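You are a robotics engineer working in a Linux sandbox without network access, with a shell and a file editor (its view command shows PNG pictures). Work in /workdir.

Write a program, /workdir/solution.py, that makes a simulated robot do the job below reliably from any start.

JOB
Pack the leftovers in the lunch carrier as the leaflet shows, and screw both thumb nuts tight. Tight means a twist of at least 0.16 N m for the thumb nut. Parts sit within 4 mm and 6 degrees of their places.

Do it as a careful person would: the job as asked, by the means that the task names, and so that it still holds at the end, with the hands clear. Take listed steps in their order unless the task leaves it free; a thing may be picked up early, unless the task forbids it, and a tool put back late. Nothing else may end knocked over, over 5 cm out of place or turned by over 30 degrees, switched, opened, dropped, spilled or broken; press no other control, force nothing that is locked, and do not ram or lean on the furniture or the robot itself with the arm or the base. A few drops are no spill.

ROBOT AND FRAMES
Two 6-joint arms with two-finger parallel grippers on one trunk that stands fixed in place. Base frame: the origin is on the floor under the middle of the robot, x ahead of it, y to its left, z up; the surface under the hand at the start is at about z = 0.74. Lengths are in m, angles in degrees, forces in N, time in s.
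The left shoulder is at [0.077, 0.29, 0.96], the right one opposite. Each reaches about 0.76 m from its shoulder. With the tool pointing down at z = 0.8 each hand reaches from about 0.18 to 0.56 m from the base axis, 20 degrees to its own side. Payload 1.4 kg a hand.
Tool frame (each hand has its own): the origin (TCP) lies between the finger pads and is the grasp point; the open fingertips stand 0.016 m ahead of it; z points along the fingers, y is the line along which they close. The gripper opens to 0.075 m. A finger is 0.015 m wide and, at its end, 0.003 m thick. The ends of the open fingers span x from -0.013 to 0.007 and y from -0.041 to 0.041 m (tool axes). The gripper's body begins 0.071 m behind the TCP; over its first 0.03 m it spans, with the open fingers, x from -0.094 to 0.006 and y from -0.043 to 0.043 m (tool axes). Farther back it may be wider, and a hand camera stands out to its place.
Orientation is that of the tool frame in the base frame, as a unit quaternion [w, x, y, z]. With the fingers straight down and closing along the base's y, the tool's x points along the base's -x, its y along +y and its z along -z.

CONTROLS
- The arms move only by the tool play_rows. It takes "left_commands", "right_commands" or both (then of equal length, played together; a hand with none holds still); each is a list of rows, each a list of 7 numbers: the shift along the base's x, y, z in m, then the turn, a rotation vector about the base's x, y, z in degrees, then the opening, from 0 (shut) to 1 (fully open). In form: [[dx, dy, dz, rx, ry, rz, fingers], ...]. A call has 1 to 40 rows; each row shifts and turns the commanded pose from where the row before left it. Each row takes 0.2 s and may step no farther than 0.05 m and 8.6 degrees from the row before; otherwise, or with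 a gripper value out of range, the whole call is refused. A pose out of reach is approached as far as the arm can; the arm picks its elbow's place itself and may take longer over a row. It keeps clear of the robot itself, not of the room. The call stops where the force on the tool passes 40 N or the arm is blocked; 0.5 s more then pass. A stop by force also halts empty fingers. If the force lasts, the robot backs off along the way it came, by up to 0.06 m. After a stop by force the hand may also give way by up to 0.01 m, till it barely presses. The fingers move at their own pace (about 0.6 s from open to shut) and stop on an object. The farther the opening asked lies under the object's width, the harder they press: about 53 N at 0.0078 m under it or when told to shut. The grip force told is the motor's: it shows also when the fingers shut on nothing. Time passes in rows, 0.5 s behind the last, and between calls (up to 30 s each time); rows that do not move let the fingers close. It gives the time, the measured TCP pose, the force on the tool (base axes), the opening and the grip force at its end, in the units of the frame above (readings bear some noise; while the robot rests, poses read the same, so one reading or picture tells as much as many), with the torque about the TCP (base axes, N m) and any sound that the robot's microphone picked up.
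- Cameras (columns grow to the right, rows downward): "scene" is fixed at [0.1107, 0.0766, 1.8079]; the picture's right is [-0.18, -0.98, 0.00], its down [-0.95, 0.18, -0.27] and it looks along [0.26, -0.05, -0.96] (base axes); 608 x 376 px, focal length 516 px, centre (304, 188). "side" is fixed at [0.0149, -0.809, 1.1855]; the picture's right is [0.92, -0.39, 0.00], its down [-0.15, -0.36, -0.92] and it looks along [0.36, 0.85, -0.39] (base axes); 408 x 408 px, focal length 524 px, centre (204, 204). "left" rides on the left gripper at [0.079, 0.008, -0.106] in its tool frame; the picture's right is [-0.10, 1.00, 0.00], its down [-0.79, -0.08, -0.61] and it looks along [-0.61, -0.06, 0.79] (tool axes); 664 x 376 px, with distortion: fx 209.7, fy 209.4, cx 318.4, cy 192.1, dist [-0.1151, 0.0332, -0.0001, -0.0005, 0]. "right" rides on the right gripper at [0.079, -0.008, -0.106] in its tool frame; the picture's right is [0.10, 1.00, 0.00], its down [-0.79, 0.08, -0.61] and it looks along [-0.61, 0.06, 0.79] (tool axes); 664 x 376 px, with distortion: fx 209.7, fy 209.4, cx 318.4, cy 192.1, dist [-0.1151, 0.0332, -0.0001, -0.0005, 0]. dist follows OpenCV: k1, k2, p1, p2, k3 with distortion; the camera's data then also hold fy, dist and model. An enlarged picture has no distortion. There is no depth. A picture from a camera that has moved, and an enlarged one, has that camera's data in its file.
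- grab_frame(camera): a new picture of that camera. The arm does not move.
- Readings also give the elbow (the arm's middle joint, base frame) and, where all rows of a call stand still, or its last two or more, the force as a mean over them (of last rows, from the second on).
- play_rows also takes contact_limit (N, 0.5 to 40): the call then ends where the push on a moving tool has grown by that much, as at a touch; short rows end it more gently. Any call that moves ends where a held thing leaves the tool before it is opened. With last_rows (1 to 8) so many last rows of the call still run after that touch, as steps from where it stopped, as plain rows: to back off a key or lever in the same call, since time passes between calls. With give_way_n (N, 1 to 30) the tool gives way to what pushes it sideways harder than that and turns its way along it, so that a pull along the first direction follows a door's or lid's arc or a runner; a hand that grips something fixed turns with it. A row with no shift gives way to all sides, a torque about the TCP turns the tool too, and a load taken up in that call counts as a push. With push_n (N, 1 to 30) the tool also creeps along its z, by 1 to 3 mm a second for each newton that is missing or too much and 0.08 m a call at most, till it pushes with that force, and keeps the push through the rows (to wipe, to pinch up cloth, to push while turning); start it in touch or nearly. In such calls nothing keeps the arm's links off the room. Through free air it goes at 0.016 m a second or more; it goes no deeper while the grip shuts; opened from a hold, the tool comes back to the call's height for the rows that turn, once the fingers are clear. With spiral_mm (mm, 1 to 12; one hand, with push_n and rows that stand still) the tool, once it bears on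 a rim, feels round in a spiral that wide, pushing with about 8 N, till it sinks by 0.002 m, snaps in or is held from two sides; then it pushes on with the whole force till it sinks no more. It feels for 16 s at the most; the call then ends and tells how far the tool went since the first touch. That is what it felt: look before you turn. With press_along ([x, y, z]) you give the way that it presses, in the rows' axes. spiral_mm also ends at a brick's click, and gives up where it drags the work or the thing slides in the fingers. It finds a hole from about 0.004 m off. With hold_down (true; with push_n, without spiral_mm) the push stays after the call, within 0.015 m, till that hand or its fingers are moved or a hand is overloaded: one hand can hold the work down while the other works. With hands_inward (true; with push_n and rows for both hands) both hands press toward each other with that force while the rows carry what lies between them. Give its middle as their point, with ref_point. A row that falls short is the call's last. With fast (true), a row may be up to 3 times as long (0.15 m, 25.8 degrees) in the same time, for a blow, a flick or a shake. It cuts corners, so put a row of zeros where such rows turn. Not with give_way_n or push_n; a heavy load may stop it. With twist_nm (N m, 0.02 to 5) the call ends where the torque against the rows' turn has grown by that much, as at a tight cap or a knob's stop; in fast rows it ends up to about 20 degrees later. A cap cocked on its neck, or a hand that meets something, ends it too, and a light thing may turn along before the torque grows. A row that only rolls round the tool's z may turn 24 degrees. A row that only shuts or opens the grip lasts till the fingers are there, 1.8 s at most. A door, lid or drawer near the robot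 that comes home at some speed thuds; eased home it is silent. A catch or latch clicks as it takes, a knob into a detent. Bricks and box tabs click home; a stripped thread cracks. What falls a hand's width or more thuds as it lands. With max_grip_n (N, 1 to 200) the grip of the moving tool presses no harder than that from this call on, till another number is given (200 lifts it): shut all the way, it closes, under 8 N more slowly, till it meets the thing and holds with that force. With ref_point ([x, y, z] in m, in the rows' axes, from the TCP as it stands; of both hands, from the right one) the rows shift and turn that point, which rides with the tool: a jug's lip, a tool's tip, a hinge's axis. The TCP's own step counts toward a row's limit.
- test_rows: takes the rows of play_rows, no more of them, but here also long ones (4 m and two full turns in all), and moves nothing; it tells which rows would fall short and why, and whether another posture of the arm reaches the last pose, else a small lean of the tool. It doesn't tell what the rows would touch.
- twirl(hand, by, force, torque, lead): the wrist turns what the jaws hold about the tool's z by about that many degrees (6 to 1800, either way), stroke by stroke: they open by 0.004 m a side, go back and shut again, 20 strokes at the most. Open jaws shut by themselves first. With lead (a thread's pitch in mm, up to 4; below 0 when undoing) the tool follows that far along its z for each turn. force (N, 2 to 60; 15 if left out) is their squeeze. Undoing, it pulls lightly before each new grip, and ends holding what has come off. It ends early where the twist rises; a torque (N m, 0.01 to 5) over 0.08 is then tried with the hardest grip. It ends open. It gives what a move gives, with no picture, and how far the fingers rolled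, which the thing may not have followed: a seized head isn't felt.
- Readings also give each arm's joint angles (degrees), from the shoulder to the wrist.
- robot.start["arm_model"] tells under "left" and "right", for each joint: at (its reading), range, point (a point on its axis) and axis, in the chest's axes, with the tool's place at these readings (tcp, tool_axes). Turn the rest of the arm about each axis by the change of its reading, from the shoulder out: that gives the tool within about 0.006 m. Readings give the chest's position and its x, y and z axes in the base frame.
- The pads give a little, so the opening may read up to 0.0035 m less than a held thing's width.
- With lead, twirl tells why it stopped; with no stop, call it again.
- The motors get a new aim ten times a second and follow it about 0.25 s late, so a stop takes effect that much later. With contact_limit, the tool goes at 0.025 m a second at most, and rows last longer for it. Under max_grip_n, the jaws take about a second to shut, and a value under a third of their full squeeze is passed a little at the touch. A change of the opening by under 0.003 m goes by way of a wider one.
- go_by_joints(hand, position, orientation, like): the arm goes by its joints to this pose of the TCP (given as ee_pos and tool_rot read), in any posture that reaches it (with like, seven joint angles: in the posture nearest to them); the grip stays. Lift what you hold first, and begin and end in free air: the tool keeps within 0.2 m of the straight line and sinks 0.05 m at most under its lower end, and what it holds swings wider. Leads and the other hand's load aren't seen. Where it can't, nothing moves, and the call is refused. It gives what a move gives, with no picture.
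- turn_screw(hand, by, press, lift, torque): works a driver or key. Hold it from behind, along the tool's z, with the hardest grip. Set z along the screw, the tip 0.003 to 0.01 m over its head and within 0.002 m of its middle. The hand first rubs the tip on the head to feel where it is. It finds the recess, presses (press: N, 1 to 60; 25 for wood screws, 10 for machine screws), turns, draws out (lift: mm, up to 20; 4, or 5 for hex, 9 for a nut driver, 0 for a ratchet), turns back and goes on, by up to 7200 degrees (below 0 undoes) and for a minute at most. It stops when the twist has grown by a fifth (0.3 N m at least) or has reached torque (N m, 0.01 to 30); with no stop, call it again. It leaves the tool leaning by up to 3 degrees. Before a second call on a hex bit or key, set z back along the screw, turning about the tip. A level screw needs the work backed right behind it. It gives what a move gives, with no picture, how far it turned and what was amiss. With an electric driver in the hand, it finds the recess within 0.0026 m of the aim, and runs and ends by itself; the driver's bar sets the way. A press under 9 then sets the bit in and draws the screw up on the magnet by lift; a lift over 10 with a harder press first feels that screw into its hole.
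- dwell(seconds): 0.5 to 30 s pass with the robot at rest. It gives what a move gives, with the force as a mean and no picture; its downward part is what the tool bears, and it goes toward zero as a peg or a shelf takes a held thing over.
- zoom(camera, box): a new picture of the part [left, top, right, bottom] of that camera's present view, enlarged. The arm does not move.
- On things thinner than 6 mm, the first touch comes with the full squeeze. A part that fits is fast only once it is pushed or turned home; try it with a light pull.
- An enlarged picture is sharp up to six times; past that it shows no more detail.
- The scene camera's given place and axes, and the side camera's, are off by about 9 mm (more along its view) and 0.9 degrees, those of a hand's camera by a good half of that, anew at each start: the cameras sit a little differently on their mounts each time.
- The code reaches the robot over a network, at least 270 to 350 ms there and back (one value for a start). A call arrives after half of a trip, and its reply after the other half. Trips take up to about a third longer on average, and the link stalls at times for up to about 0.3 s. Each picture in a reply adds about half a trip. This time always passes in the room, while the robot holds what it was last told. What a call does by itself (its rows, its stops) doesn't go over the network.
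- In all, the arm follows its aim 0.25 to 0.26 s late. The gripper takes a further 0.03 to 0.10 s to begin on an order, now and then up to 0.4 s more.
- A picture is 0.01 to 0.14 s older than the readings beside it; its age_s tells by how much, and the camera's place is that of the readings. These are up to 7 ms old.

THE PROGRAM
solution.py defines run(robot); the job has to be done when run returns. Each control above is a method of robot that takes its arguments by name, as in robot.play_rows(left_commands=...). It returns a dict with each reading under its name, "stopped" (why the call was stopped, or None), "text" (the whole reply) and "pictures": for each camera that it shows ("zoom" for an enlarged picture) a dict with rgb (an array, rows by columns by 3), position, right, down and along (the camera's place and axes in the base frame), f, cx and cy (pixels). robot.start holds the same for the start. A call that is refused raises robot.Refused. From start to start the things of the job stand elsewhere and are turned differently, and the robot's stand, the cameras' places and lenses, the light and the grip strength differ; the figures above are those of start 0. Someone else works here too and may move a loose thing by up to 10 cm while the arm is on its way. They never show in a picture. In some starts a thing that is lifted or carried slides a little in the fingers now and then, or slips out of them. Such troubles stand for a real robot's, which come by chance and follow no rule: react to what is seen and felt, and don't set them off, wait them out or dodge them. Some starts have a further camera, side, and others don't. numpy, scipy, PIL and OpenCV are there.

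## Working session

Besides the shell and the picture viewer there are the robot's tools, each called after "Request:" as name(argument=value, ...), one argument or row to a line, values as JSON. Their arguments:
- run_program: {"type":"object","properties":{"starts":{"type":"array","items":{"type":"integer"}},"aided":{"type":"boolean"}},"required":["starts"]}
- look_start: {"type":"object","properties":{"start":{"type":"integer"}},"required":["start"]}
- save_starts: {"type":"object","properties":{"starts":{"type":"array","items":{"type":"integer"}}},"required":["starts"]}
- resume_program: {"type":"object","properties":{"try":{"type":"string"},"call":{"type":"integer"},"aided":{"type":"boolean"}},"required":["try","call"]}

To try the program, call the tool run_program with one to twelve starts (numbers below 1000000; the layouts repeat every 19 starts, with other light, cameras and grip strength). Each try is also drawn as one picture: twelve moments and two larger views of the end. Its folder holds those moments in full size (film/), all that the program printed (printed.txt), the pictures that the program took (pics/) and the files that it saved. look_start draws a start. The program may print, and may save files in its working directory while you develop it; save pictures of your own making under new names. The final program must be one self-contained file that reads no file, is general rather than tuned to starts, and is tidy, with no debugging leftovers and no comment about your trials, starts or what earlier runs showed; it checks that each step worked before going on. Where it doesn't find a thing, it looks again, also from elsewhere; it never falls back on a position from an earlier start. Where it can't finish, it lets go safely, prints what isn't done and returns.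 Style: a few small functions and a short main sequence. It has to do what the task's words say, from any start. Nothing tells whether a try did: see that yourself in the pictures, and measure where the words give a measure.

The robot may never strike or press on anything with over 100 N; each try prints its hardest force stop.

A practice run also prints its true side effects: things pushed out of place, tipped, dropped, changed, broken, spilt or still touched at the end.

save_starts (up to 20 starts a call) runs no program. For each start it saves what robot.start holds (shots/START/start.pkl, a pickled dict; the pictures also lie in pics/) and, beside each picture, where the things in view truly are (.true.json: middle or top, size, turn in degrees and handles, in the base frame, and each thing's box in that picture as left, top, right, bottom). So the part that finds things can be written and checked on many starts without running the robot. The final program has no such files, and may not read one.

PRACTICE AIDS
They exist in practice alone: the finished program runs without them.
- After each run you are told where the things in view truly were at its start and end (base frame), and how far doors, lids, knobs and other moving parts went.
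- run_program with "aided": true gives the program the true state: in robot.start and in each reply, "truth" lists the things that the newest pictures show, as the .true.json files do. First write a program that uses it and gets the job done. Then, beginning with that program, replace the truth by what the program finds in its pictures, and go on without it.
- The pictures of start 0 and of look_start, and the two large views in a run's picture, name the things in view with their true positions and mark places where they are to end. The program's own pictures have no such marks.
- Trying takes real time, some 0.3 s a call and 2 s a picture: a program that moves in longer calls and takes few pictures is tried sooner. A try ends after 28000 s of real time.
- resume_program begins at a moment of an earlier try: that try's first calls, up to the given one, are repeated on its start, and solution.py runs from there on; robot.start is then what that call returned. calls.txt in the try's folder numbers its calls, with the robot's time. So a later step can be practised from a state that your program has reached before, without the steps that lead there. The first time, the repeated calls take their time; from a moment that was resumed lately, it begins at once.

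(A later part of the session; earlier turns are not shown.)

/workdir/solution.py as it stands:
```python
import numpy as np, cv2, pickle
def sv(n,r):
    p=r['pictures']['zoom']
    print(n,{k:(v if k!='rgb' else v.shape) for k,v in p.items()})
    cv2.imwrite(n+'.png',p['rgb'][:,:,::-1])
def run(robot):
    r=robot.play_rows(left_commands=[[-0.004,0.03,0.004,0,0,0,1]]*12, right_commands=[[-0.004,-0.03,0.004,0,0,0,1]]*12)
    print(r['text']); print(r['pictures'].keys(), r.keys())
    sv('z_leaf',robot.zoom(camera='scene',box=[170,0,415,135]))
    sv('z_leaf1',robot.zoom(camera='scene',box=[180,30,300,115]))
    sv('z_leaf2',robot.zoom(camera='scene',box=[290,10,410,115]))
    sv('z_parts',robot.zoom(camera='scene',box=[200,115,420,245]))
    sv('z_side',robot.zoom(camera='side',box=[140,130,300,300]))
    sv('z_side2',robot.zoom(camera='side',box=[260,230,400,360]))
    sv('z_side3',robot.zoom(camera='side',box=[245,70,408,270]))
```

View /workdir/tmp/m1.png

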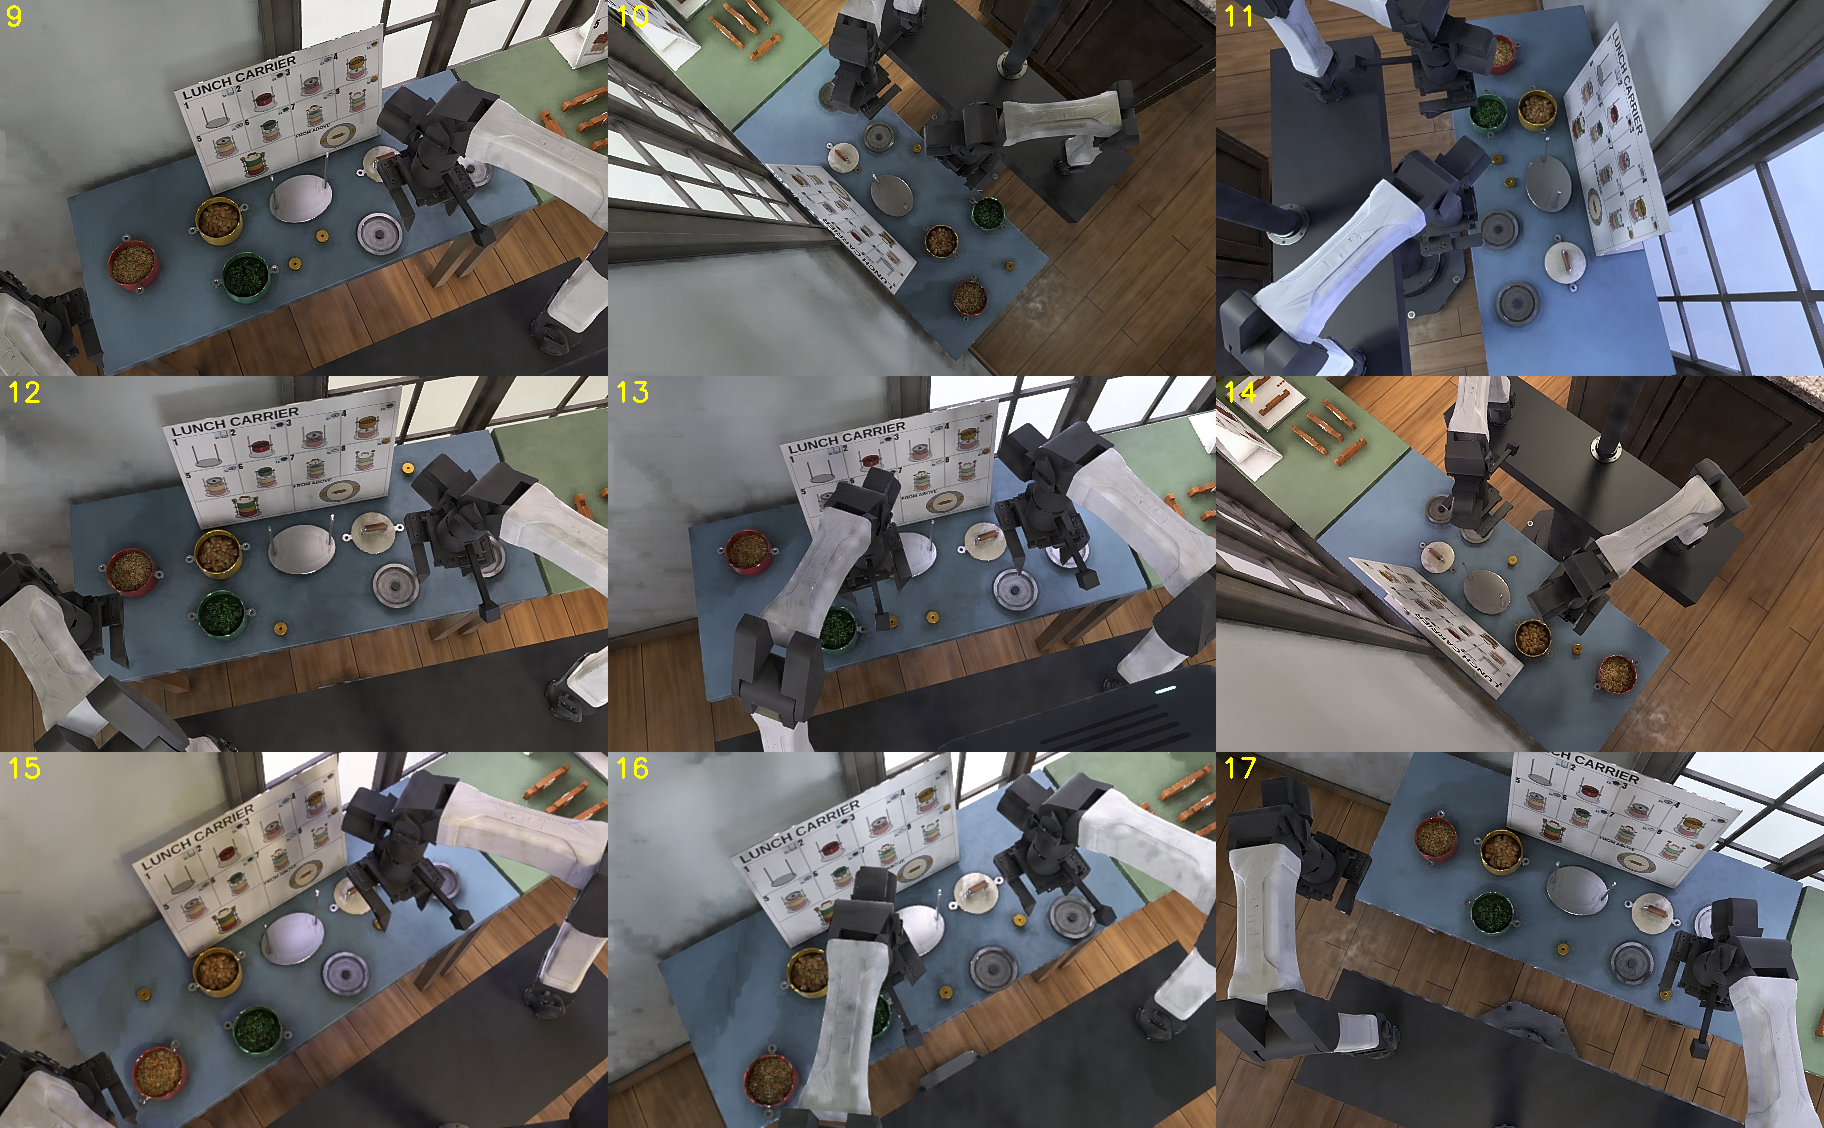

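```bash
cd /workdir; ls -R runs/002_start0 | head -50; cat runs/002_start0/printed.txt | head -30; cat runs/002_start0/calls.txt; cd runs/002_start0; python3 -c "
import cv2,numpy as np
a=[cv2.imread(n+'.png') for n in ['z_leaf','z_leaf1','z_leaf2','z_parts']]
cv2.imwrite('/workdir/tmp/a.png',cv2.resize(np.vstack([np.hstack(a[:2]),np.hstack(a[2:])]),None,fx=1.5,fy=1.5,interpolation=cv2.INTER_CUBIC))
a=[cv2.imread(n+'.png') for n in ['z_side','z_side2','z_side3']]
cv2.imwrite('/workdir/tmp/b.png',cv2.resize(np.hstack(a),None,fx=1.5,fy=1.5,interpolation=cv2.INTER_CUBIC))
"
```

```text
runs/002_start0:
calls.txt
film
film.png
pics
printed.txt
solution.py
z_leaf.png
z_leaf1.png
z_leaf2.png
z_parts.png
z_side.png
z_side2.png
z_side3.png

runs/002_start0/film:
00_0s.png
01_0s.png
02_0s.png
03_5s.png
04_5s.png
05_5s.png
06_5s.png
07_5s.png
08_5s.png
09_7s.png
10_7s.png
11_7s.png

runs/002_start0/pics:
000_left.json
000_left.png
000_right.json
000_right.png
000_scene.json
000_scene.png
000_side.json
000_side.png
002_zoom.json
002_zoom.png
003_zoom.json
003_zoom.png
004_zoom.json
004_zoom.png
005_zoom.json
005_zoom.png
007_zoom.json
007_zoom.png
008_zoom.json
008_zoom.png
time_s: 3.1
left_ee_pos: [0.2671, 0.4504, 1.0026]
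left_tool_rot: [0.003, 0.001, 1.0, 0.003]
left_wrist_force: [-0.1, -0.9, -0.3]
left_ft_torque: [0.13, 0.09, 0.07]
left_width: 0.0749
left_gripper_force: 0.0
left_joint angles: [-30.8, 4.2, 0.0, 95.0, 80.4, 90.1, -30.9]
left_elbow: [0.0922, 0.3204, 1.2238]
right_ee_pos: [0.3067, -0.513, 1.0212]
right_tool_rot: [0.023, 0.002, 1.0, -0.012]
right_wrist_force: [-4.1, 3.1, -4.3]
right_ft_torque: [-0.24, -0.16, -0.04]
right_width: 0.075
right_gripper_force: 0.1
right_joint angles: [-36.4, 17.9, 0.0, 73.9, 85.2, 89.5, -36.2]
right_elbow: [0.1415, -0.3582, 1.2134]
right hand out of reach, approached as far as the arm can: row 11 (row 11: joint 4 at its end (1 is at the shoulder); short by 0.028 m and 0.0 degrees)
left joints allow a turn about the tool's z of: [90.0, -160.0]
right joints allow a turn about the tool's z of: [20.0, -80.0]
chest position: [-0.0001, 0.0001, 0.9602]
chest axes: [[1.0, 0.0, 0.0], [0.0, 1.0, 0.0], [0.0, 0.0, 1.0]]
dict_keys([]) dict_keys(['stopped', 'text', 'time_s', 'left_ee_pos', 'left_tool_rot', 'left_wrist_force', 'left_ft_torque', 'left_width', 'left_gripper_force', 'left_joint angles', 'left_elbow', 'right_ee_pos', 'right_tool_rot', 'right_wrist_force', 'right_ft_torque', 'right_width', 'right_gripper_force', 'right_joint angles', 'right_elbow', 'right hand out of reach, approached as far as the arm can', "left joints allow a turn about the tool's z of", "right joints allow a turn about the tool's z of", 'chest position', 'chest axes', 'truth', 'pictures'])
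z_leaf {'position': array([0.1107, 0.0766, 1.8079]), 'right': array([-0.1847, -0.9828,  0.    ]), 'down': array([-0.9464,  0.1779, -0.2694]), 'along': array([ 0.2648, -0.0498, -0.963 ]), 'f': 1281.8, 'cx': 332.5, 'cy': 466.5, 'age_s': 0.138, 'rgb': (376, 608, 3)}
z_leaf1 {'position': array([0.1107, 0.0766, 1.8079]), 'right': array([-0.1847, -0.9828,  0.    ]), 'down': array([-0.9464,  0.1779, -0.2694]), 'along': array([ 0.2648, -0.0498, -0.963 ]), 'f': 2284.9, 'cx': 587.1, 'cy': 698.9, 'age_s': 0.132, 'rgb': (376, 608, 3)}
z_leaf2 {'position': array([0.1107, 0.0766, 1.8079]), 'right': array([-0.1847, -0.9828,  0.    ]), 'down': array([-0.9464,  0.1779, -0.2694]), 'along': array([ 0.2648, -0.0498, -0.963 ]), 'f': 1849.7, 'cx': 139.3, 'cy': 637.4, 'age_s': 0.137, 'rgb': (376, 608, 3)}
z_parts {'position': array([0.1107, 0.0766, 1.8079]), 'right': array([-0.1847, -0.9828,  0.    ]), 'down': array([-0.9464,  0.1779, -0.2694]), 'along': array([ 0.2648, -0.0498, -0.963 ]), 'f': 1427.5, 'cx': 287.4, 'cy': 210.1, 'age_s': 0.128, 'rgb': (376, 608, 3)}
z_side {'position': array([ 0.0149, -0.809 ,  1.1855]), 'right': array([ 0.9212, -0.3891,  0.    ]), 'down': array([-0.1514, -0.3584, -0.9212]), 'along': array([ 0.3584,  0.8486, -0.3891]), 'f': 1258.0, 'cx': 165.6, 'cy': 177.6, 'age_s': 0.135, 'rgb': (408, 408, 3)}
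z_side2 {'position': array([ 0.0149, -0.809 ,  1.1855]), 'right': array([ 0.9212, -0.3891,  0.    ]), 'down': array([-0.1514, -0.3584, -0.9212]), 'along': array([ 0.3584,  0.8486, -0.3891]), 'f': 1527.6, 'cx': -163.2, 'cy': -61.2, 'age_s': 0.129, 'rgb': (408, 408, 3)}
z_side3 {'position': array([ 0.0149, -0.809 ,  1.1855]), 'right': array([ 0.9212, -0.3891,  0.    ]), 'down': array([-0.1514, -0.3584, -0.9212]), 'along': array([ 0.3584,  0.8486, -0.3891]), 'f': 1069.3, 'cx': -8.2, 'cy': 273.4, 'age_s': 0.114, 'rgb': (408, 408, 3)}
1 3.1 s play_rows
2 3.5 s zoom
3 4.0 s zoom
4 4.6 s zoom
5 5.2 s zoom
6 5.8 s zoom
7 6.3 s zoom
8 6.9 s zoom
```

View /workdir/tmp/a.png

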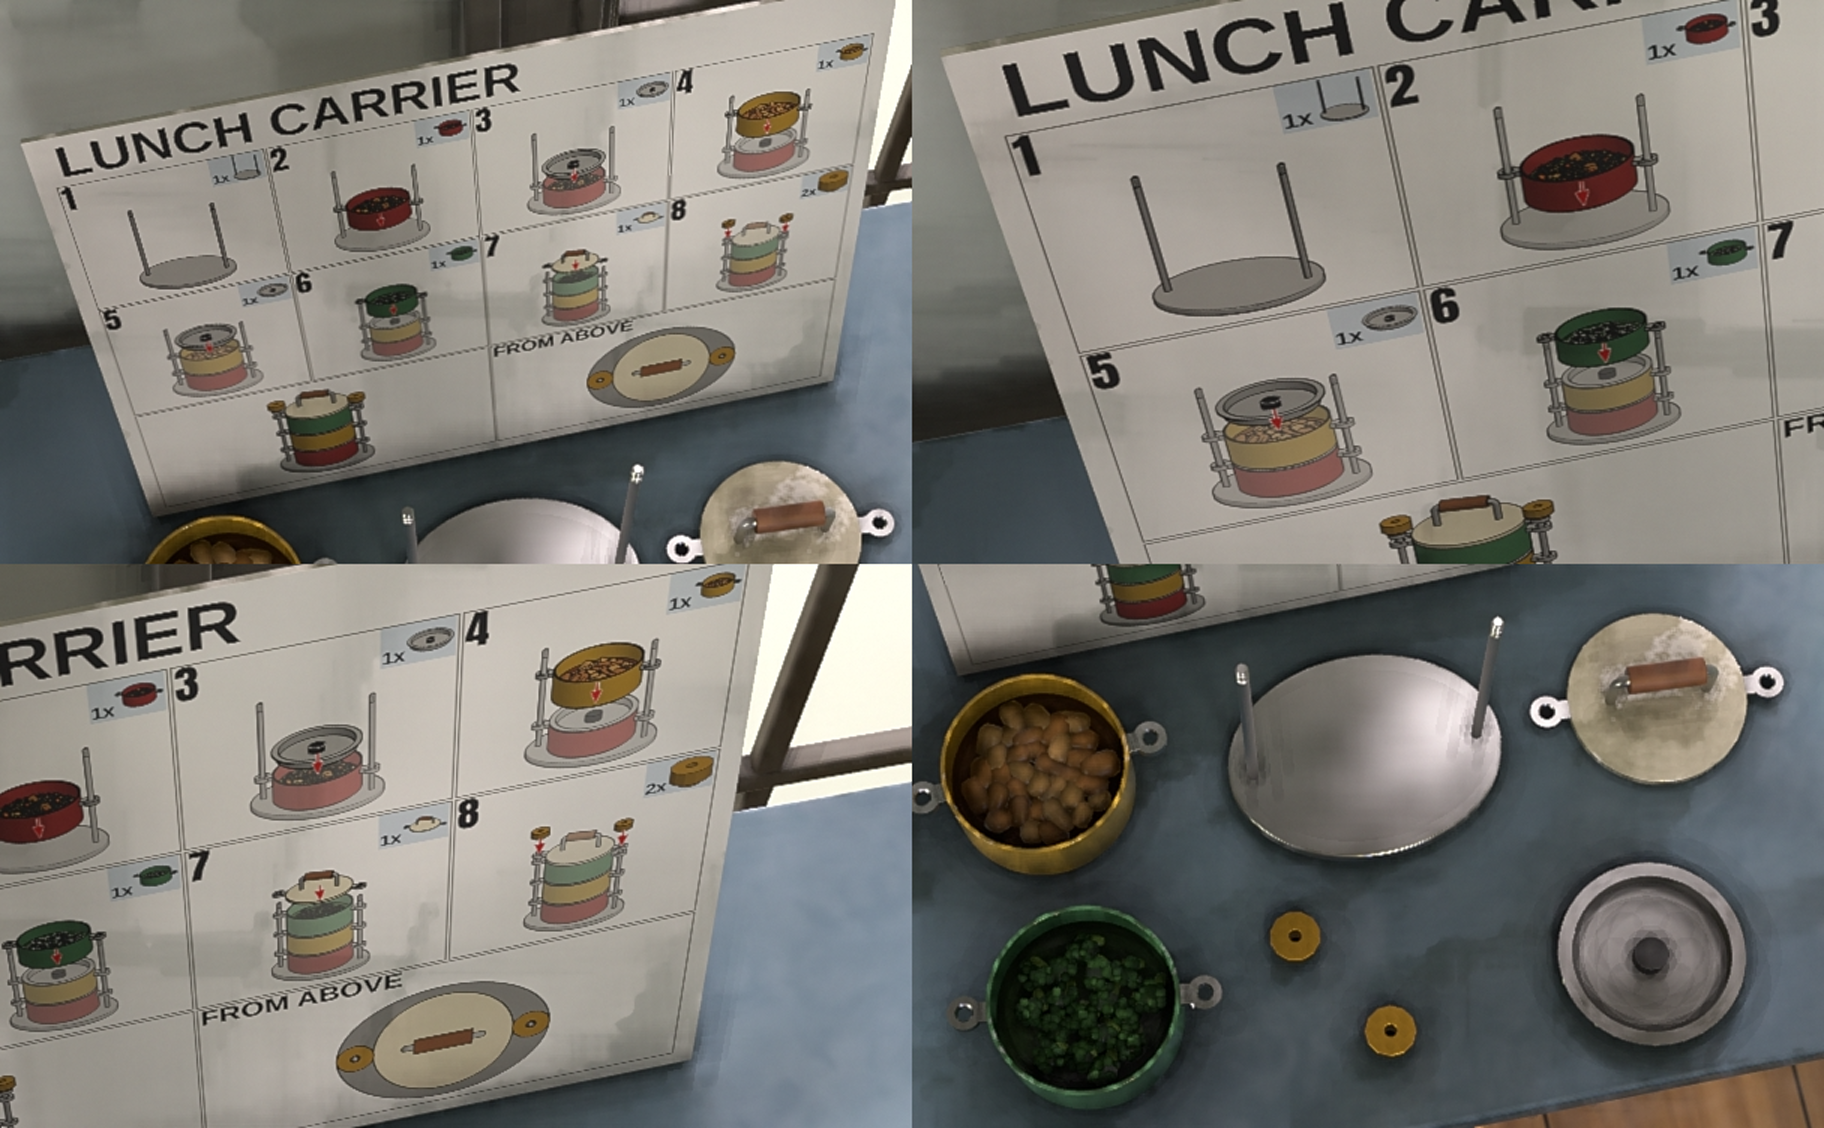

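View /workdir/tmp/b.png

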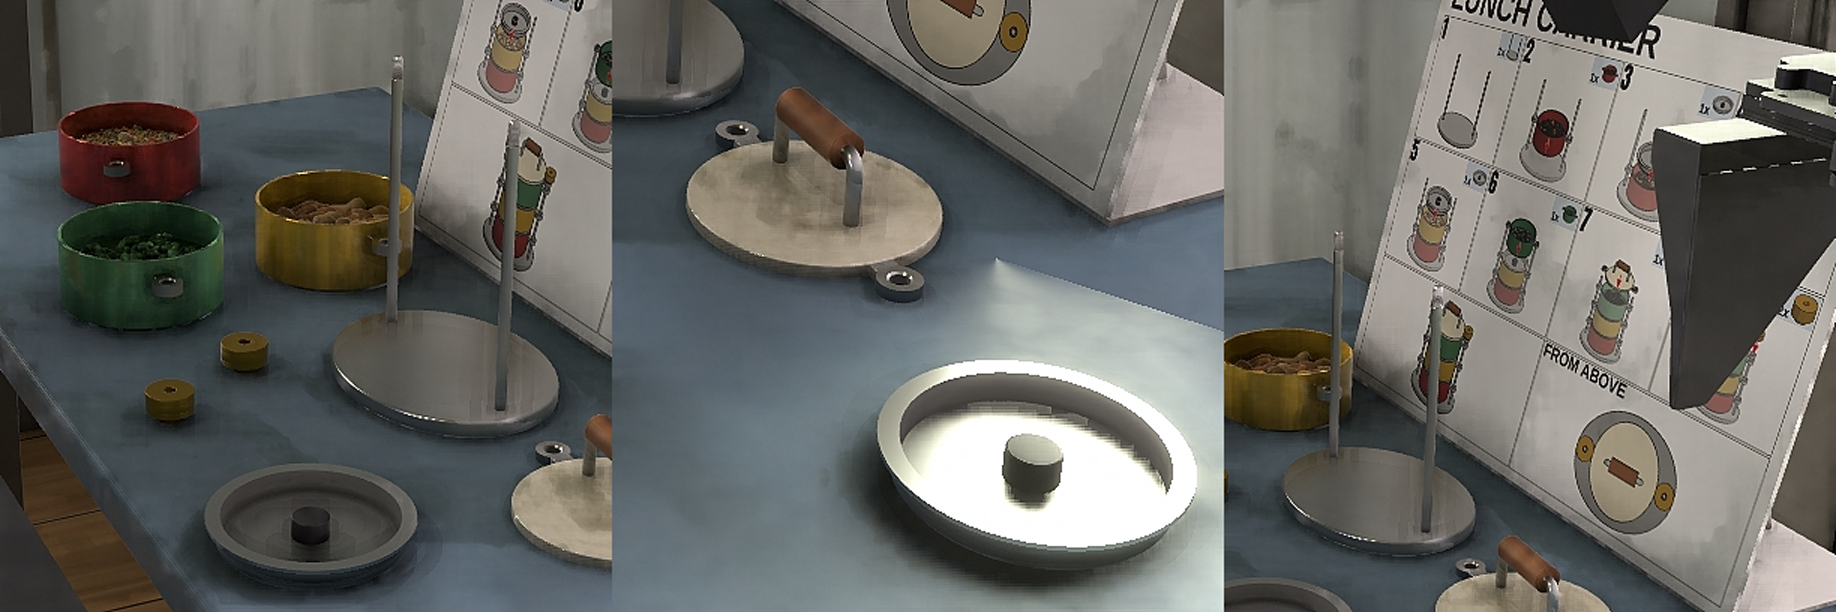

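```bash
mkdir -p /workdir/dev; cd /workdir/dev; cat > kin.py <<'E'
import numpy as np, cv2
from scipy.spatial.transform import Rotation as Rot
np.set_printoptions(precision=4,suppress=True,linewidth=170)
def rot(v):
    return cv2.Rodrigues(np.asarray(v,float))[0]
def rotvec(R):
    return Rot.from_matrix(R).as_rotvec()
def pose(p=(0,0,0),R=np.eye(3)):
    T=np.eye(4); T[:3,:3]=R; T[:3,3]=p; return T
inv=np.linalg.inv
def tool_R(heading,lean=0,side=0):
    return rot([0,0,np.radians(heading)])@rot([np.radians(side),0,0])@rot([0,np.radians(180-lean),0])
def read_pose(r,h):
    q=r[h+'_tool_rot']
    return pose(r[h+'_ee_pos'],Rot.from_quat([q[1],q[2],q[3],q[0]]).as_matrix())
IDX=[0,1,3,4,5,6]
class Kin:
    def __init__(s,start,h):
        m=start['arm_model'][h]
        C=np.array(start['chest position']); A=np.array(start['chest axes']).T
        s.q0=np.radians(np.array(m['at'])[IDX]); s.lim=np.radians(np.array(m['range'])[IDX])
        s.pt=np.array(m['point'])[IDX]@A.T+C; ax=np.array(m['axis'])[IDX]@A.T; s.ax=ax/np.linalg.norm(ax,axis=1)[:,None]
        s.T0=pose(A@m['tcp']+C,Rot.from_matrix(A@np.array(m['tool_axes']).T).as_matrix())
    def fk(s,q,jac=False):
        T=np.eye(4); P=[];X=[]
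        for p,a,d in zip(s.pt,s.ax,q-s.q0):
            P.append(T[:3,:3]@p+T[:3,3]); X.append(T[:3,:3]@a)
            R=rot(a*d); T=T@pose(p-R@p,R)
        T=T@s.T0
        if not jac: return T
        X=np.array(X);P=np.array(P)
        return T,np.vstack([np.cross(X,T[:3,3]-P).T,X.T]),P
    def ik(s,G,q=None):
        if q is None:
            q=s.q0.copy()
            d=G[:3,3]-s.pt[0]; az=np.arctan2(d[1],d[0]); d0=s.pt[3]-s.pt[0]
            daz=az-np.arctan2(d0[1],d0[0])
            q[0]+=daz*s.ax[0][2]
            T=s.fk(q); q[5]+=np.sign(s.ax[5]@s.T0[:3,2])*rotvec(T[:3,:3].T@G[:3,:3])[2]
            q[5]=(q[5]+np.pi)%(2*np.pi)-np.pi
        for i in range(60):
            T,J,_=s.fk(q,True)
            e=np.r_[G[:3,3]-T[:3,3],rotvec(G[:3,:3]@T[:3,:3].T)]
            if np.abs(e).max()<1e-5: return q
            dq=np.linalg.solve(J.T@J+1e-5*np.eye(6),J.T@e)
            q=q+dq*min(1,0.3/np.abs(dq).max())
        return None
    def margin(s,G):
        q=s.ik(G)
        if q is None: return -99
        m=np.degrees(np.minimum(q-s.lim[:,0],s.lim[:,1]-q)); m[2]=min(m[2],np.degrees(q[2])-25)
        return m.min()
E
cat > t1.py <<'E'
from kin import *
import pickle
s=pickle.load(open('../shots/0/start.pkl','rb'))
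K=Kin(s,'left')
print(K.T0, read_pose(s,'left'))
print(K.fk(np.radians([-30.8,4.2,95.0,80.4,90.1,-30.9]))[:3,3])
print('tier at near wall, TCP z=.955; rows: frame x; cols lean')
for fx in [.34,.36,.38,.40,.42,.46,.53]:
    print(fx,[round(K.margin(pose([fx-.047,0,.955],tool_R(-90,l))),0) for l in (0,10,20,30,40)])
print('nut on near rod z=.915; cols heading')
for fx in [.34,.36,.38,.40,.42,.44,.46,.53]:
    print(fx,[int(K.margin(pose([fx,0.059,.915],tool_R(hd)))) for hd in range(-150,91,20)])
print('nut on far rod z=.915; cols heading')
for fx in [.34,.36,.38,.40,.42,.46]:
    print(fx,[int(K.margin(pose([fx,-0.059,.915],tool_R(hd)))) for hd in range(-150,91,20)])
print('table pick')
for r in [.40,.44,.46,.48,.50,.52,.55]:
    print(r,[int(K.margin(pose([.06+r,0.3,.76],tool_R(hd)))) for hd in range(0,121,20)],[int(K.margin(pose([.06+r,0.3,.82],tool_R(hd)))) for hd in range(0,121,20)])
E
python3 t1.py
```

```text
[[-1.      0.0043  0.0035  0.3113]
 [ 0.0043  0.9998 -0.0168  0.1177]
 [-0.0036 -0.0168 -0.9999  0.9609]
 [ 0.      0.      0.      1.    ]] [[-1.      0.004   0.004   0.3114]
 [ 0.004   0.9998 -0.018   0.1178]
 [-0.004  -0.018  -0.9998  0.9605]
 [ 0.      0.      0.      1.    ]]
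[0.2672 0.4501 1.003 ]
tier at near wall, TCP z=.955; rows: frame x; cols lean
0.34 [np.float64(9.0), np.float64(20.0), np.float64(31.0), np.float64(42.0), np.float64(53.0)]
0.36 [np.float64(7.0), np.float64(18.0), np.float64(29.0), np.float64(40.0), np.float64(52.0)]
0.38 [np.float64(4.0), np.float64(17.0), np.float64(28.0), np.float64(39.0), np.float64(50.0)]
0.4 [np.float64(1.0), np.float64(14.0), np.float64(26.0), np.float64(37.0), np.float64(48.0)]
0.42 [np.float64(-3.0), np.float64(11.0), np.float64(23.0), np.float64(34.0), np.float64(46.0)]
0.46 [-99, np.float64(3.0), np.float64(17.0), np.float64(29.0), np.float64(40.0)]
0.53 [-99, -99, -99, np.float64(9.0), np.float64(27.0)]
nut on near rod z=.915; cols heading
0.34 [15, 22, 21, 19, 18, 17, 18, 18, 19, 21, 22, 13, -7]
0.36 [13, 21, 19, 17, 16, 15, 15, 16, 17, 19, 20, 15, -5]
0.38 [11, 19, 17, 15, 14, 13, 12, 13, 15, 17, 18, 17, -3]
0.4 [9, 17, 15, 13, 11, 9, 9, 10, 12, 14, 16, 18, -2]
0.42 [7, 15, 12, 9, 7, 5, 4, 5, 8, 10, 13, 16, 0]
0.44 [5, 12, 9, 5, 1, -2, -3, -1, 2, 6, 10, 13, 0]
0.46 [4, 9, 4, -1, -99, -99, -99, -99, -99, 0, 5, 9, 1]
0.53 [-99, -99, -99, -99, -99, -99, -99, -99, -99, -99, -99, -99, -99]
nut on far rod z=.915; cols heading
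0.34 [11, 7, 3, -1, -7, -99, -5, 0, 4, 8, 12, 0, -20]
0.36 [8, 4, -1, -99, -99, -99, -99, -99, -1, 4, 9, 2, -18]
0.38 [5, 0, -99, -99, -99, -99, -99, -99, -99, -1, 4, 4, -16]
0.4 [1, -99, -99, -99, -99, -99, -99, -99, -99, -99, -1, 4, -14]
0.42 [-99, -99, -99, -99, -99, -99, -99, -99, -99, -99, -99, -1, -13]
0.46 [-99, -99, -99, -99, -99, -99, -99, -99, -99, -99, -99, -99, -99]
table pick
0.4 [41, 42, 43, 45, 44, 24, 3] [31, 32, 33, 35, 37, 24, 3]
0.44 [33, 33, 35, 37, 40, 23, 3] [23, 23, 25, 28, 30, 23, 3]
0.46 [27, 28, 30, 33, 36, 23, 2] [17, 18, 20, 23, 26, 23, 2]
0.48 [12, 14, 20, 27, 31, 23, 2] [0, 4, 12, 17, 21, 23, 2]
0.5 [-99, -99, -7, 12, 24, 23, 2] [-99, -99, -99, 1, 15, 20, 2]
0.52 [-99, -99, -99, -99, 5, 21, 2] [-99, -99, -99, -99, -99, 12, 2]
0.55 [-99, -99, -99, -99, -99, -99, 2] [-99, -99, -99, -99, -99, -99, -99]
```

```bash
cd /workdir/dev; cat > harness.py <<'E'
import pickle, time
LOG=[]
def log(tag,r,**kw):
    LOG.append(dict(tag=tag,r=r,**kw))
def dump():
    pickle.dump(LOG,open('log.pkl','wb'))
class Arm:
    def __init__(s,robot,h):
        s.robot=robot; s.h=h; s.cmd=read_pose(robot.start,h); s.grip=1.0; s.r=robot.start
    def rows(s,G,step=0.03,turn=8,grip=None,n=None):
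        if grip is not None: s.grip=grip
        d=G[:3,3]-s.cmd[:3,3]; w=np.degrees(rotvec(G[:3,:3]@s.cmd[:3,:3].T))
        n=n or max(1,int(np.ceil(max(np.linalg.norm(d)/step,np.linalg.norm(w)/turn))))
        s.cmd=G.copy()
        return [[*map(float,d/n),*map(float,w/n),s.grip]]*n
    def go(s,G,tag='go',step=0.03,grip=None,n=None,rest=0,**kw):
        rows=s.rows(G,step,grip=grip,n=n)+[[0,0,0,0,0,0,s.grip]]*rest
        for i in range(0,len(rows),40):
            s.r=r=s.robot.play_rows(**{s.h+'_commands':rows[i:i+40]},**kw)
        T=read_pose(r,s.h)
        log(tag,r,cmd=G.copy(),h=s.h)
        print(tag,s.h,'t',r['time_s'],'err mm',np.round((T[:3,3]-G[:3,3])*1000,1),'deg',np.round(np.degrees(rotvec(T[:3,:3]@G[:3,:3].T)),1),'F',r[s.h+'_wrist_force'],'w',r[s.h+'_width'],r['stopped'] or '',[ (k,v) for k,v in r.items() if 'reach' in k or 'sound' in k])
        return r
def snap(robot,tag,cam,box=None):
    r=robot.zoom(camera=cam,box=[float(x) for x in box]) if box is not None else robot.grab_frame(camera=cam)
    log(tag,r,cam=cam); p=r['pictures']['zoom' if box is not None else cam]
    cv2.imwrite(tag+'.png',p['rgb'][:,:,::-1]); return r
def project(p,X):
    X=np.asarray(X,float)-p['position']; z=X@p['along']
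    return np.array([p['cx']+p['f']*(X@p['right'])/z,p['cy']+p['f']*(X@p['down'])/z]).T
def zoom_at(robot,tag,cam,p,X,k):
    u=project(p,X); H,W=p['rgb'].shape[:2]
    return snap(robot,tag,cam,[u[0]-W/2/k,u[1]-H/2/k,u[0]+W/2/k,u[1]+H/2/k])
def truth(r,name):
    return [t for t in r['truth'] if name in t['name']]
E
cat > e1.py <<'E'
def run(robot):
    try: main(robot)
    finally: dump()
def main(robot):
    L=Arm(robot,'left'); R=Arm(robot,'right')
    log('start',robot.start)
    print(type(robot.start['truth']), str(robot.start['truth'])[:600])
    R.go(pose([.25,-.45,.95],tool_R(-30)))
    L.go(pose([.25,.45,.95],tool_R(30)))
    sc=robot.start['pictures']['scene']; sd=robot.start['pictures']['side']
    for n,X in dict(green=[.354,.155,.77],frame=[.464,-.01,.8],lid=[.329,-.133,.75],cover=[.468,-.17,.76],nut=[.34,.02,.75]).items():
        zoom_at(robot,'sc_'+n,'scene',sc,X,4.5 if n=='frame' else 6)
    for n,X in dict(green=[.354,.155,.76],frame=[.464,-.01,.88],base=[.464,-.01,.76],lid=[.329,-.133,.75],cover=[.468,-.17,.76],nut=[.34,.02,.75]).items():
        zoom_at(robot,'sd_'+n,'side',sd,X,6)
    G=pose([.307,.155,.84],tool_R(-90,15))
    L.go(G,'above')
    for i in range(3): L.go(G,'still',n=2)
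    r=snap(robot,'L_above','left')
    zoom_at(robot,'L_above_z','left',r['pictures']['left'],[.354,.155,.775],2)
    for ax in range(3):
        for sg in (1,-1,-1,1):
            for i in range(4):
                G=G.copy(); G[ax,3]+=sg*0.002
                L.go(G,'step%d%+d'%(ax,sg))
    L.go(G,'shut',grip=0)
    snap(robot,'L_shut','left')
    snap(robot,'L_shut_z','left',[240,110,400,260])
    L.go(G,'open',grip=1)
E
cat > mk.sh <<'E'
#!/bin/bash
cd /workdir/dev; cat "$@" > ../solution.py
E
chmod +x mk.sh; ./mk.sh kin.py harness.py e1.py
```

```text
(no output)
```

Request:
run_program(
  starts=[0],
  aided=true,
)

```text
start 0: the program ran to its end; ended at 78 s after 71 calls; force stops 0; side effects: none; picture: runs/003_start0/film.png
truly, at the start (base frame, m): carrier frame middle [0.464, -0.01, 0.821], turned -90.0 degrees; fried rice tier middle [0.415, 0.344, 0.762], turned -118.0 degrees; chicken tier middle [0.481, 0.159, 0.762], turned -85.0 degrees; broccoli tier middle [0.354, 0.155, 0.762], turned -96.0 degrees; inner lid middle [0.329, -0.133, 0.747], turned -153.0 degrees; inner lid middle [0.435, -0.341, 0.747], turned -47.0 degrees; carrier cover middle [0.468, -0.17, 0.762], turned -93.0 degrees; thumb nut middle [0.315, 0.007, 0.748], turned -41.0 degrees; thumb nut middle [0.372, 0.045, 0.748], turned -174.0 degrees; carrier leaflet middle [0.613, -0.014, 0.888], turned -89.0 degrees
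truly, at the end (base frame, m): carrier frame middle [0.464, -0.01, 0.821], turned -90.0 degrees; fried rice tier middle [0.415, 0.344, 0.762], turned -118.0 degrees; chicken tier middle [0.481, 0.159, 0.762], turned -85.0 degrees; broccoli tier middle [0.354, 0.155, 0.762], turned -96.0 degrees; inner lid middle [0.329, -0.133, 0.747], turned -153.0 degrees; inner lid middle [0.435, -0.341, 0.747], turned -47.0 degrees; carrier cover middle [0.468, -0.17, 0.762], turned -93.0 degrees; thumb nut middle [0.315, 0.007, 0.748], turned -41.0 degrees; thumb nut middle [0.372, 0.045, 0.748], turned -174.0 degrees; short log middle [0.404, -0.63, 0.754], turned -3.0 degrees; carrier leaflet middle [0.613, -0.014, 0.888], turned -89.0 degrees; window log middle [0.334, -0.76, 0.754], turned -92.0 degrees; window log middle [0.459, -0.76, 0.754], turned -88.0 degrees
 0.1] F [-1.7, 1.9, -0.1] w 0.0749  []
step1-1 left t 48.6 err mm [-1.7  3.9 -0.8] deg [0.4 0.2 0.1] F [-3.8, 2.8, -0.3] w 0.0749  []
step1-1 left t 49.7 err mm [-3.2  3.9 -1.3] deg [0.4 0.3 0. ] F [-2.8, 1.9, -0.9] w 0.0749  []
step1-1 left t 50.8 err mm [-2.3  4.  -1.5] deg [0.4 0.3 0. ] F [-2.4, 3.1, -0.4] w 0.0749  []
step1-1 left t 51.9 err mm [-1.6  3.5 -0.7] deg [0.3 0.3 0. ] F [-6.1, 3.2, -0.1] w 0.0749  []
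step1+1 left t 53.0 err mm [-1.1  2.  -0.8] deg [0.4 0.2 0.1] F [-1.7, 1.4, 0.6] w 0.0749  []
step1+1 left t 54.1 err mm [-0.6  0.7 -0.7] deg [0.4 0.2 0.1] F [-0.4, 0.1, -0.2] w 0.0749  []
step1+1 left t 55.2 err mm [ 0.  -0.5 -0.6] deg [0.3 0.1 0.2] F [2.5, -3.4, -0.1] w 0.0749  []
step1+1 left t 56.3 err mm [ 1.2 -0.6 -0.7] deg [0.3 0.1 0.2] F [2.0, -1.3, -0.4] w 0.0749  []
step2+1 left t 57.4 err mm [ 1.  -0.9 -2.6] deg [0.3 0.1 0.2] F [0.9, -0.7, -0.5] w 0.0749  []
step2+1 left t 58.5 err mm [ 0.1 -0.2 -4.5] deg [0.5 0.3 0.2] F [0.1, 0.0, -1.7] w 0.0749  []
step2+1 left t 59.6 err mm [-0.4  0.2 -4.6] deg [0.5 0.3 0.4] F [1.0, -0.3, -2.2] w 0.0749  []
step2+1 left t 60.7 err mm [-1.8  1.4 -5.5] deg [0.6 0.6 0.2] F [0.8, -2.0, -3.0] w 0.0749  []
step2-1 left t 61.8 err mm [-1.7  1.2 -3.7] deg [0.6 0.6 0.2] F [-0.4, -0.7, -0.8] w 0.0749  []
step2-1 left t 63.0 err mm [-1.5  1.5 -1.7] deg [0.6 0.5 0.3] F [1.6, -1.5, 0.3] w 0.0749  []
step2-1 left t 64.1 err mm [-0.8  1.   0.2] deg [0.5 0.3 0.4] F [1.7, -1.1, 1.5] w 0.0749  []
step2-1 left t 65.2 err mm [0.6 1.3 1.6] deg [ 0.3 -0.   0.3] F [1.3, -2.3, 1.8] w 0.0749  []
step2-1 left t 66.2 err mm [0.7 1.6 2.5] deg [ 0.2 -0.1  0.3] F [1.0, -0.9, 0.9] w 0.0749  []
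step2-1 left t 67.3 err mm [0.6 1.1 3.6] deg [ 0.1 -0.2  0.3] F [0.0, -0.1, 2.1] w 0.0749  []
step2-1 left t 68.4 err mm [1.7 0.8 3.7] deg [ 0.1 -0.3  0.3] F [-0.5, 0.6, 2.0] w 0.0749  []
step2-1 left t 69.5 err mm [1.9 0.4 4.9] deg [ 0.1 -0.3  0.3] F [0.1, -0.6, 2.5] w 0.0749  []
step2+1 left t 70.6 err mm [0.9 1.1 2.2] deg [ 0.2 -0.1  0.3] F [0.8, -0.5, 2.4] w 0.0749  []
step2+1 left t 71.7 err mm [1.1 1.5 0.2] deg [ 0.2 -0.1  0.3] F [-0.5, -0.6, 0.4] w 0.0749  []
step2+1 left t 72.8 err mm [ 1.1  1.5 -1.7] deg [ 0.2 -0.1  0.3] F [-1.1, 0.1, -0.4] w 0.0749  []
step2+1 left t 73.9 err mm [ 0.1  2.  -3.5] deg [0.3 0.1 0.3] F [-0.8, 0.0, -0.8] w 0.0749  []
shut left t 75.4 err mm [ 0.   2.1 -3.4] deg [ 0.3  0.1 -0. ] F [-1.5, 0.7, -1.8] w 0.0  []
open left t 78.1 err mm [ 0.2  2.1 -3.3] deg [ 0.3  0.1 -0. ] F [-1.4, -0.9, -0.8] w 0.075  []
```

```bash
cd /workdir/runs/003_start0; head -12 printed.txt | cut -c1-700; cat > /workdir/dev/mont.py <<'E'
import sys,cv2,numpy as np
def mont(files,cols,out,scale=1.0):
    ims=[cv2.imread(f) if isinstance(f,str) else f for f in files]
    H=max(i.shape[0] for i in ims);W=max(i.shape[1] for i in ims)
    ims=[cv2.copyMakeBorder(i,0,H-i.shape[0],0,W-i.shape[1],0) for i in ims]
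    while len(ims)%cols: ims.append(np.zeros_like(ims[0]))
    m=np.vstack([np.hstack(ims[i:i+cols]) for i in range(0,len(ims),cols)])
    if scale!=1: m=cv2.resize(m,None,fx=scale,fy=scale,interpolation=cv2.INTER_CUBIC if scale>1 else cv2.INTER_AREA)
    cv2.imwrite(out,m)
if __name__=='__main__':
    mont(sys.argv[3:],int(sys.argv[1]),'/workdir/tmp/a.png',float(sys.argv[2]))
E
python3 /workdir/dev/mont.py 3 1 sc_green.png sc_frame.png sc_lid.png sc_cover.png L_above.png L_above_z.png L_shut.png L_shut_z.png sc_nut.png; cp /workdir/tmp/a.png /workdir/tmp/b.png;  python3 /workdir/dev/mont.py 3 1.3 sd_*.png
python3 - <<'E'
import pickle,sys
sys.path.insert(0,'/workdir/dev')
from kin import *
L=pickle.load(open('log.pkl','rb'))
K=Kin(L[0]['r'],'left')
for e in L:
    if e.get('h')=='left':
        q=np.radians(np.array(e['r']['left_joint angles'])[IDX]); qc=K.ik(e['cmd'],q); qm=K.ik(read_pose(e['r'],'left'),q)
        print(e['tag'],np.round(np.degrees(qm),2),np.round(np.degrees(qc-qm),2))
E
```

```text
<class 'list'> [{'name': 'carrier frame', 'centre': [0.464, -0.01, 0.821], 'size': [0.146, 0.112, 0.163], 'yaw': -90.0, 'tilt': 0, 'foot_top_z': [0.74, 0.903]}, {'name': 'fried rice tier', 'centre': [0.415, 0.344, 0.762], 'size': [0.137, 0.096, 0.044], 'yaw': -118.0, 'tilt': 0, 'foot_top_z': [0.74, 0.784]}, {'name': 'chicken tier', 'centre': [0.481, 0.159, 0.762], 'size': [0.137, 0.096, 0.044], 'yaw': -85.0, 'tilt': 0, 'foot_top_z': [0.74, 0.784]}, {'name': 'broccoli tier', 'centre': [0.354, 0.155, 0.762], 'size': [0.137, 0.096, 0.044], 'yaw': -96.0, 'tilt': 0, 'foot_top_z': [0.74, 0.784]}, {'name': 'inner l
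go right t 2.5 err mm [-3.5  3.9  0.2] deg [ 0.2  0.7 -0.3] F [-3.1, 2.8, -0.8] w 0.075  []
go left t 5.8 err mm [-3.5 -5.7 -2.8] deg [-0.2  0.7  0.1] F [-2.7, -2.6, -0.3] w 0.0749  []
above left t 16.3 err mm [-2.1  8.8 -1.2] deg [0.7 0.6 0.7] F [-0.1, 0.2, -0.3] w 0.0749  []
still left t 17.6 err mm [-2.3  8.5 -1.2] deg [0.7 0.6 0.7] F [-3.3, 1.5, 1.0] w 0.0749  []
still left t 18.9 err mm [-2.2  8.4 -1.1] deg [0.7 0.6 0.7] F [-3.1, 0.7, 0.6] w 0.0749  []
still left t 20.2 err mm [-2.1  8.4 -1.1] deg [0.7 0.6 0.7] F [-2.0, 2.1, 0.5] w 0.0749  []
step0+1 left t 22.4 err mm [-3.1  7.8 -1.5] deg [0.7 0.6 0.7] F [-1.5, 0.5, -1.2] w 0.0749  []
step0+1 left t 23.5 err mm [-2.6  6.3 -1.4] deg [0.7 0.4 0.5] F [-2.7, 2.0, 1.7] w 0.0749  []
step0+1 left t 24.5 err mm [-2.6  5.5 -1.4] deg [0.5 0.4 0.5] F [-3.5, 2.4, 0.7] w 0.0749  []
step0+1 left t 25.7 err mm [-2.7  4.6 -1.4] deg [0.6 0.3 0.5] F [-3.3, 1.6, -0.4] w 0.0749  []
step0-1 left t 26.8 err mm [-1.   4.  -1.5] deg [0.6 0.3 0.4] F [-0.9, 1.4, -0.6] w 0.0749  []
go [-36.4    2.73 109.45  68.46  90.25  -6.24] [-0.63  0.66 -1.46  0.16 -0.25 -0.76]
above [ 29.16   9.1  127.43  36.72  77.35 -59.32] [ 1.14  0.34 -0.7  -0.61 -0.26  0.53]
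still [ 29.24   9.09 127.44  36.7   77.36 -59.25] [ 1.06  0.35 -0.71 -0.59 -0.27  0.45]
still [ 29.24   9.11 127.4   36.73  77.36 -59.24] [ 1.06  0.34 -0.67 -0.62 -0.27  0.45]
still [ 29.23   9.12 127.38  36.74  77.36 -59.25] [ 1.07  0.32 -0.65 -0.63 -0.27  0.46]
step0+1 [ 29.24   9.41 127.14  36.68  77.36 -59.24] [ 0.86  0.39 -0.84 -0.45 -0.29  0.24]
step0+1 [ 29.31   9.84 126.59  36.66  77.44 -59.32] [ 0.59  0.31 -0.72 -0.3  -0.4   0.12]
step0+1 [ 29.17  10.21 126.15  36.68  77.28 -59.45] [ 0.53  0.3  -0.72 -0.2  -0.27  0.05]
step0+1 [ 29.21  10.6  125.68  36.73  77.4  -59.41] [ 0.3   0.27 -0.68 -0.12 -0.41 -0.18]
step0-1 [ 29.35  10.6  125.7   36.69  77.4  -59.44] [ 0.36 -0.09 -0.27 -0.21 -0.39  0.04]
step0-1 [ 29.37  10.61 125.69  36.69  77.41 -59.42] [ 0.54 -0.45  0.18 -0.33 -0.37  0.22]
step0-1 [ 29.77  10.53 125.69  36.72  77.45 -59.26] [ 0.33 -0.73  0.61 -0.49 -0.39  0.26]
step0-1 [ 29.97  10.4  126.12  36.76  77.32 -59.17] [ 0.33 -0.96  0.61 -0.65 -0.23  0.37]
step0-1 [ 30.11  10.08 126.41  36.61  77.44 -58.93] [ 0.39 -0.99  0.75 -0.62 -0.32  0.35]
step0-1 [ 30.32   9.78 126.86  36.45  77.34 -58.8 ] [ 0.39 -1.04  0.72 -0.58 -0.19  0.42]
step0-1 [ 30.64   9.4  127.43  36.31  77.4  -58.49] [ 0.28 -1.01  0.57 -0.55 -0.23  0.32]
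step0-1 [ 30.63   8.95 127.81  36.27  77.37 -58.49] [ 0.5  -0.92  0.62 -0.62 -0.17  0.54]
step0+1 [ 30.63   8.89 127.88  36.14  77.35 -58.47] [ 0.28 -0.51  0.12 -0.38 -0.17  0.3 ]
step0+1 [ 30.54   8.91 127.87  36.12  77.46 -58.4 ] [ 0.17 -0.17 -0.28 -0.24 -0.31  0.03]
step0+1 [ 30.44   8.94 127.79  36.16  77.45 -58.34] [ 0.07  0.15 -0.64 -0.16 -0.34 -0.25]
step0+1 [ 30.39   9.09 127.28  36.22  77.34 -58.6 ] [-0.08  0.36 -0.55 -0.11 -0.25 -0.2 ]
step1+1 [ 30.23   9.05 127.32  36.24  77.34 -58.68] [-0.27  0.21 -0.37 -0.09 -0.29 -0.47]
step1+1 [ 29.87   9.1  127.3   36.14  77.38 -58.86] [-0.27 -0.01 -0.15  0.06 -0.39 -0.64]
step1+1 [ 29.44   9.1  127.27  36.24  77.44 -59.3 ] [-0.19 -0.19  0.1   0.02 -0.49 -0.56]
step1+1 [ 29.02   9.07 127.39  36.13  77.34 -59.8 ] [-0.12 -0.33  0.18  0.17 -0.44 -0.42]
step1-1 [ 29.15   9.06 127.4   36.12  77.36 -59.75] [ 0.1  -0.15 -0.03  0.14 -0.41 -0.11]
step1-1 [ 29.33   9.02 127.34  36.2   77.37 -59.74] [ 0.28  0.07 -0.19  0.01 -0.38  0.24]
step1-1 [ 29.61   9.16 127.19  36.25  77.44 -59.46] [ 0.34  0.1  -0.24 -0.09 -0.4   0.31]
step1-1 [ 29.98   9.13 127.31  36.11  77.38 -59.08] [ 0.32  0.31 -0.58  0.   -0.29  0.28]
step1-1 [ 30.29   9.35 127.05  36.22  77.33 -58.78] [ 0.36  0.28 -0.54 -0.16 -0.2   0.33]
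step1-1 [ 30.74   9.45 127.06  36.15  77.31 -58.33] [ 0.25  0.37 -0.77 -0.13 -0.13  0.23]
step1-1 [ 30.97   9.81 126.68  36.12  77.34 -58.09] [ 0.35  0.2  -0.62 -0.13 -0.11  0.34]
step1-1 [ 31.31   9.97 126.28  36.17  77.36 -57.73] [ 0.35  0.22 -0.44 -0.23 -0.08  0.33]
step1+1 [ 31.23  10.   126.27  36.13  77.45 -57.74] [ 0.1   0.   -0.21 -0.14 -0.22 -0.01]
step1+1 [ 31.06  10.01 126.23  36.2   77.43 -57.91] [-0.07 -0.19  0.06 -0.17 -0.25 -0.19]
step1+1 [ 30.85   9.94 126.29  36.14  77.39 -58.03] [-0.2  -0.31  0.22 -0.07 -0.26 -0.41]
step1+1 [ 30.4    9.99 126.25  36.22  77.33 -58.48] [-0.1  -0.54  0.48 -0.11 -0.24 -0.31]
step2+1 [ 30.48   9.97 126.25  36.23  77.34 -58.41] [-0.17 -0.77  0.24  0.37 -0.25 -0.38]
step2+1 [ 30.48   9.92 126.28  36.48  77.4  -58.43] [-0.18 -0.97 -0.02  0.6  -0.31 -0.36]
step2+1 [ 30.46   9.56 126.2   36.9   77.4  -58.29] [-0.15 -0.85 -0.19  0.67 -0.31 -0.5 ]
step2+1 [ 30.38   9.37 126.12  37.57  77.37 -58.49] [-0.08 -0.9  -0.35  0.49 -0.28 -0.3 ]
step2-1 [ 30.41   9.43 126.1   37.52  77.37 -58.46] [-0.11 -0.72 -0.09  0.05 -0.28 -0.33]
step2-1 [ 30.38   9.32 126.24  37.35  77.45 -58.4 ] [-0.07 -0.37  0.01 -0.26 -0.36 -0.39]
step2-1 [ 30.36   9.32 126.28  37.09  77.39 -58.39] [-0.06 -0.12  0.22 -0.49 -0.3  -0.4 ]
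step2-1 [ 30.18   9.3  126.47  36.59  77.38 -58.62] [ 0.12  0.14  0.26 -0.48 -0.29 -0.17]
step2-1 [ 30.1    9.34 126.73  36.2   77.34 -58.69] [ 0.2   0.36  0.24 -0.58 -0.26 -0.11]
step2-1 [ 30.19   9.39 126.91  35.85  77.33 -58.67] [ 0.12  0.57  0.28 -0.71 -0.24 -0.13]
step2-1 [ 30.11   9.76 126.98  35.31  77.3  -58.73] [ 0.19  0.46  0.44 -0.66 -0.21 -0.07]
step2-1 [ 30.16   9.94 126.98  35.12  77.3  -58.68] [ 0.14  0.55  0.65 -0.96 -0.21 -0.12]
step2+1 [ 30.17   9.97 127.12  35.17  77.36 -58.69] [ 0.13  0.25  0.29 -0.52 -0.27 -0.1 ]
step2+1 [ 30.08   9.97 127.12  35.19  77.35 -58.78] [ 0.22 -0.01  0.07 -0.05 -0.26 -0.01]
step2+1 [ 30.08   9.96 127.11  35.21  77.35 -58.78] [ 0.22 -0.26 -0.15  0.41 -0.26 -0.01]
step2+1 [ 30.06   9.92 127.1   35.52  77.28 -58.75] [ 0.24 -0.47 -0.37  0.6  -0.19 -0.04]
shut [ 30.06   9.86 127.13  35.57  77.26 -59.08] [ 0.24 -0.42 -0.4   0.54 -0.17  0.28]
open [ 30.04   9.89 127.08  35.6   77.26 -59.1 ] [ 0.26 -0.44 -0.35  0.51 -0.17  0.3 ]
```

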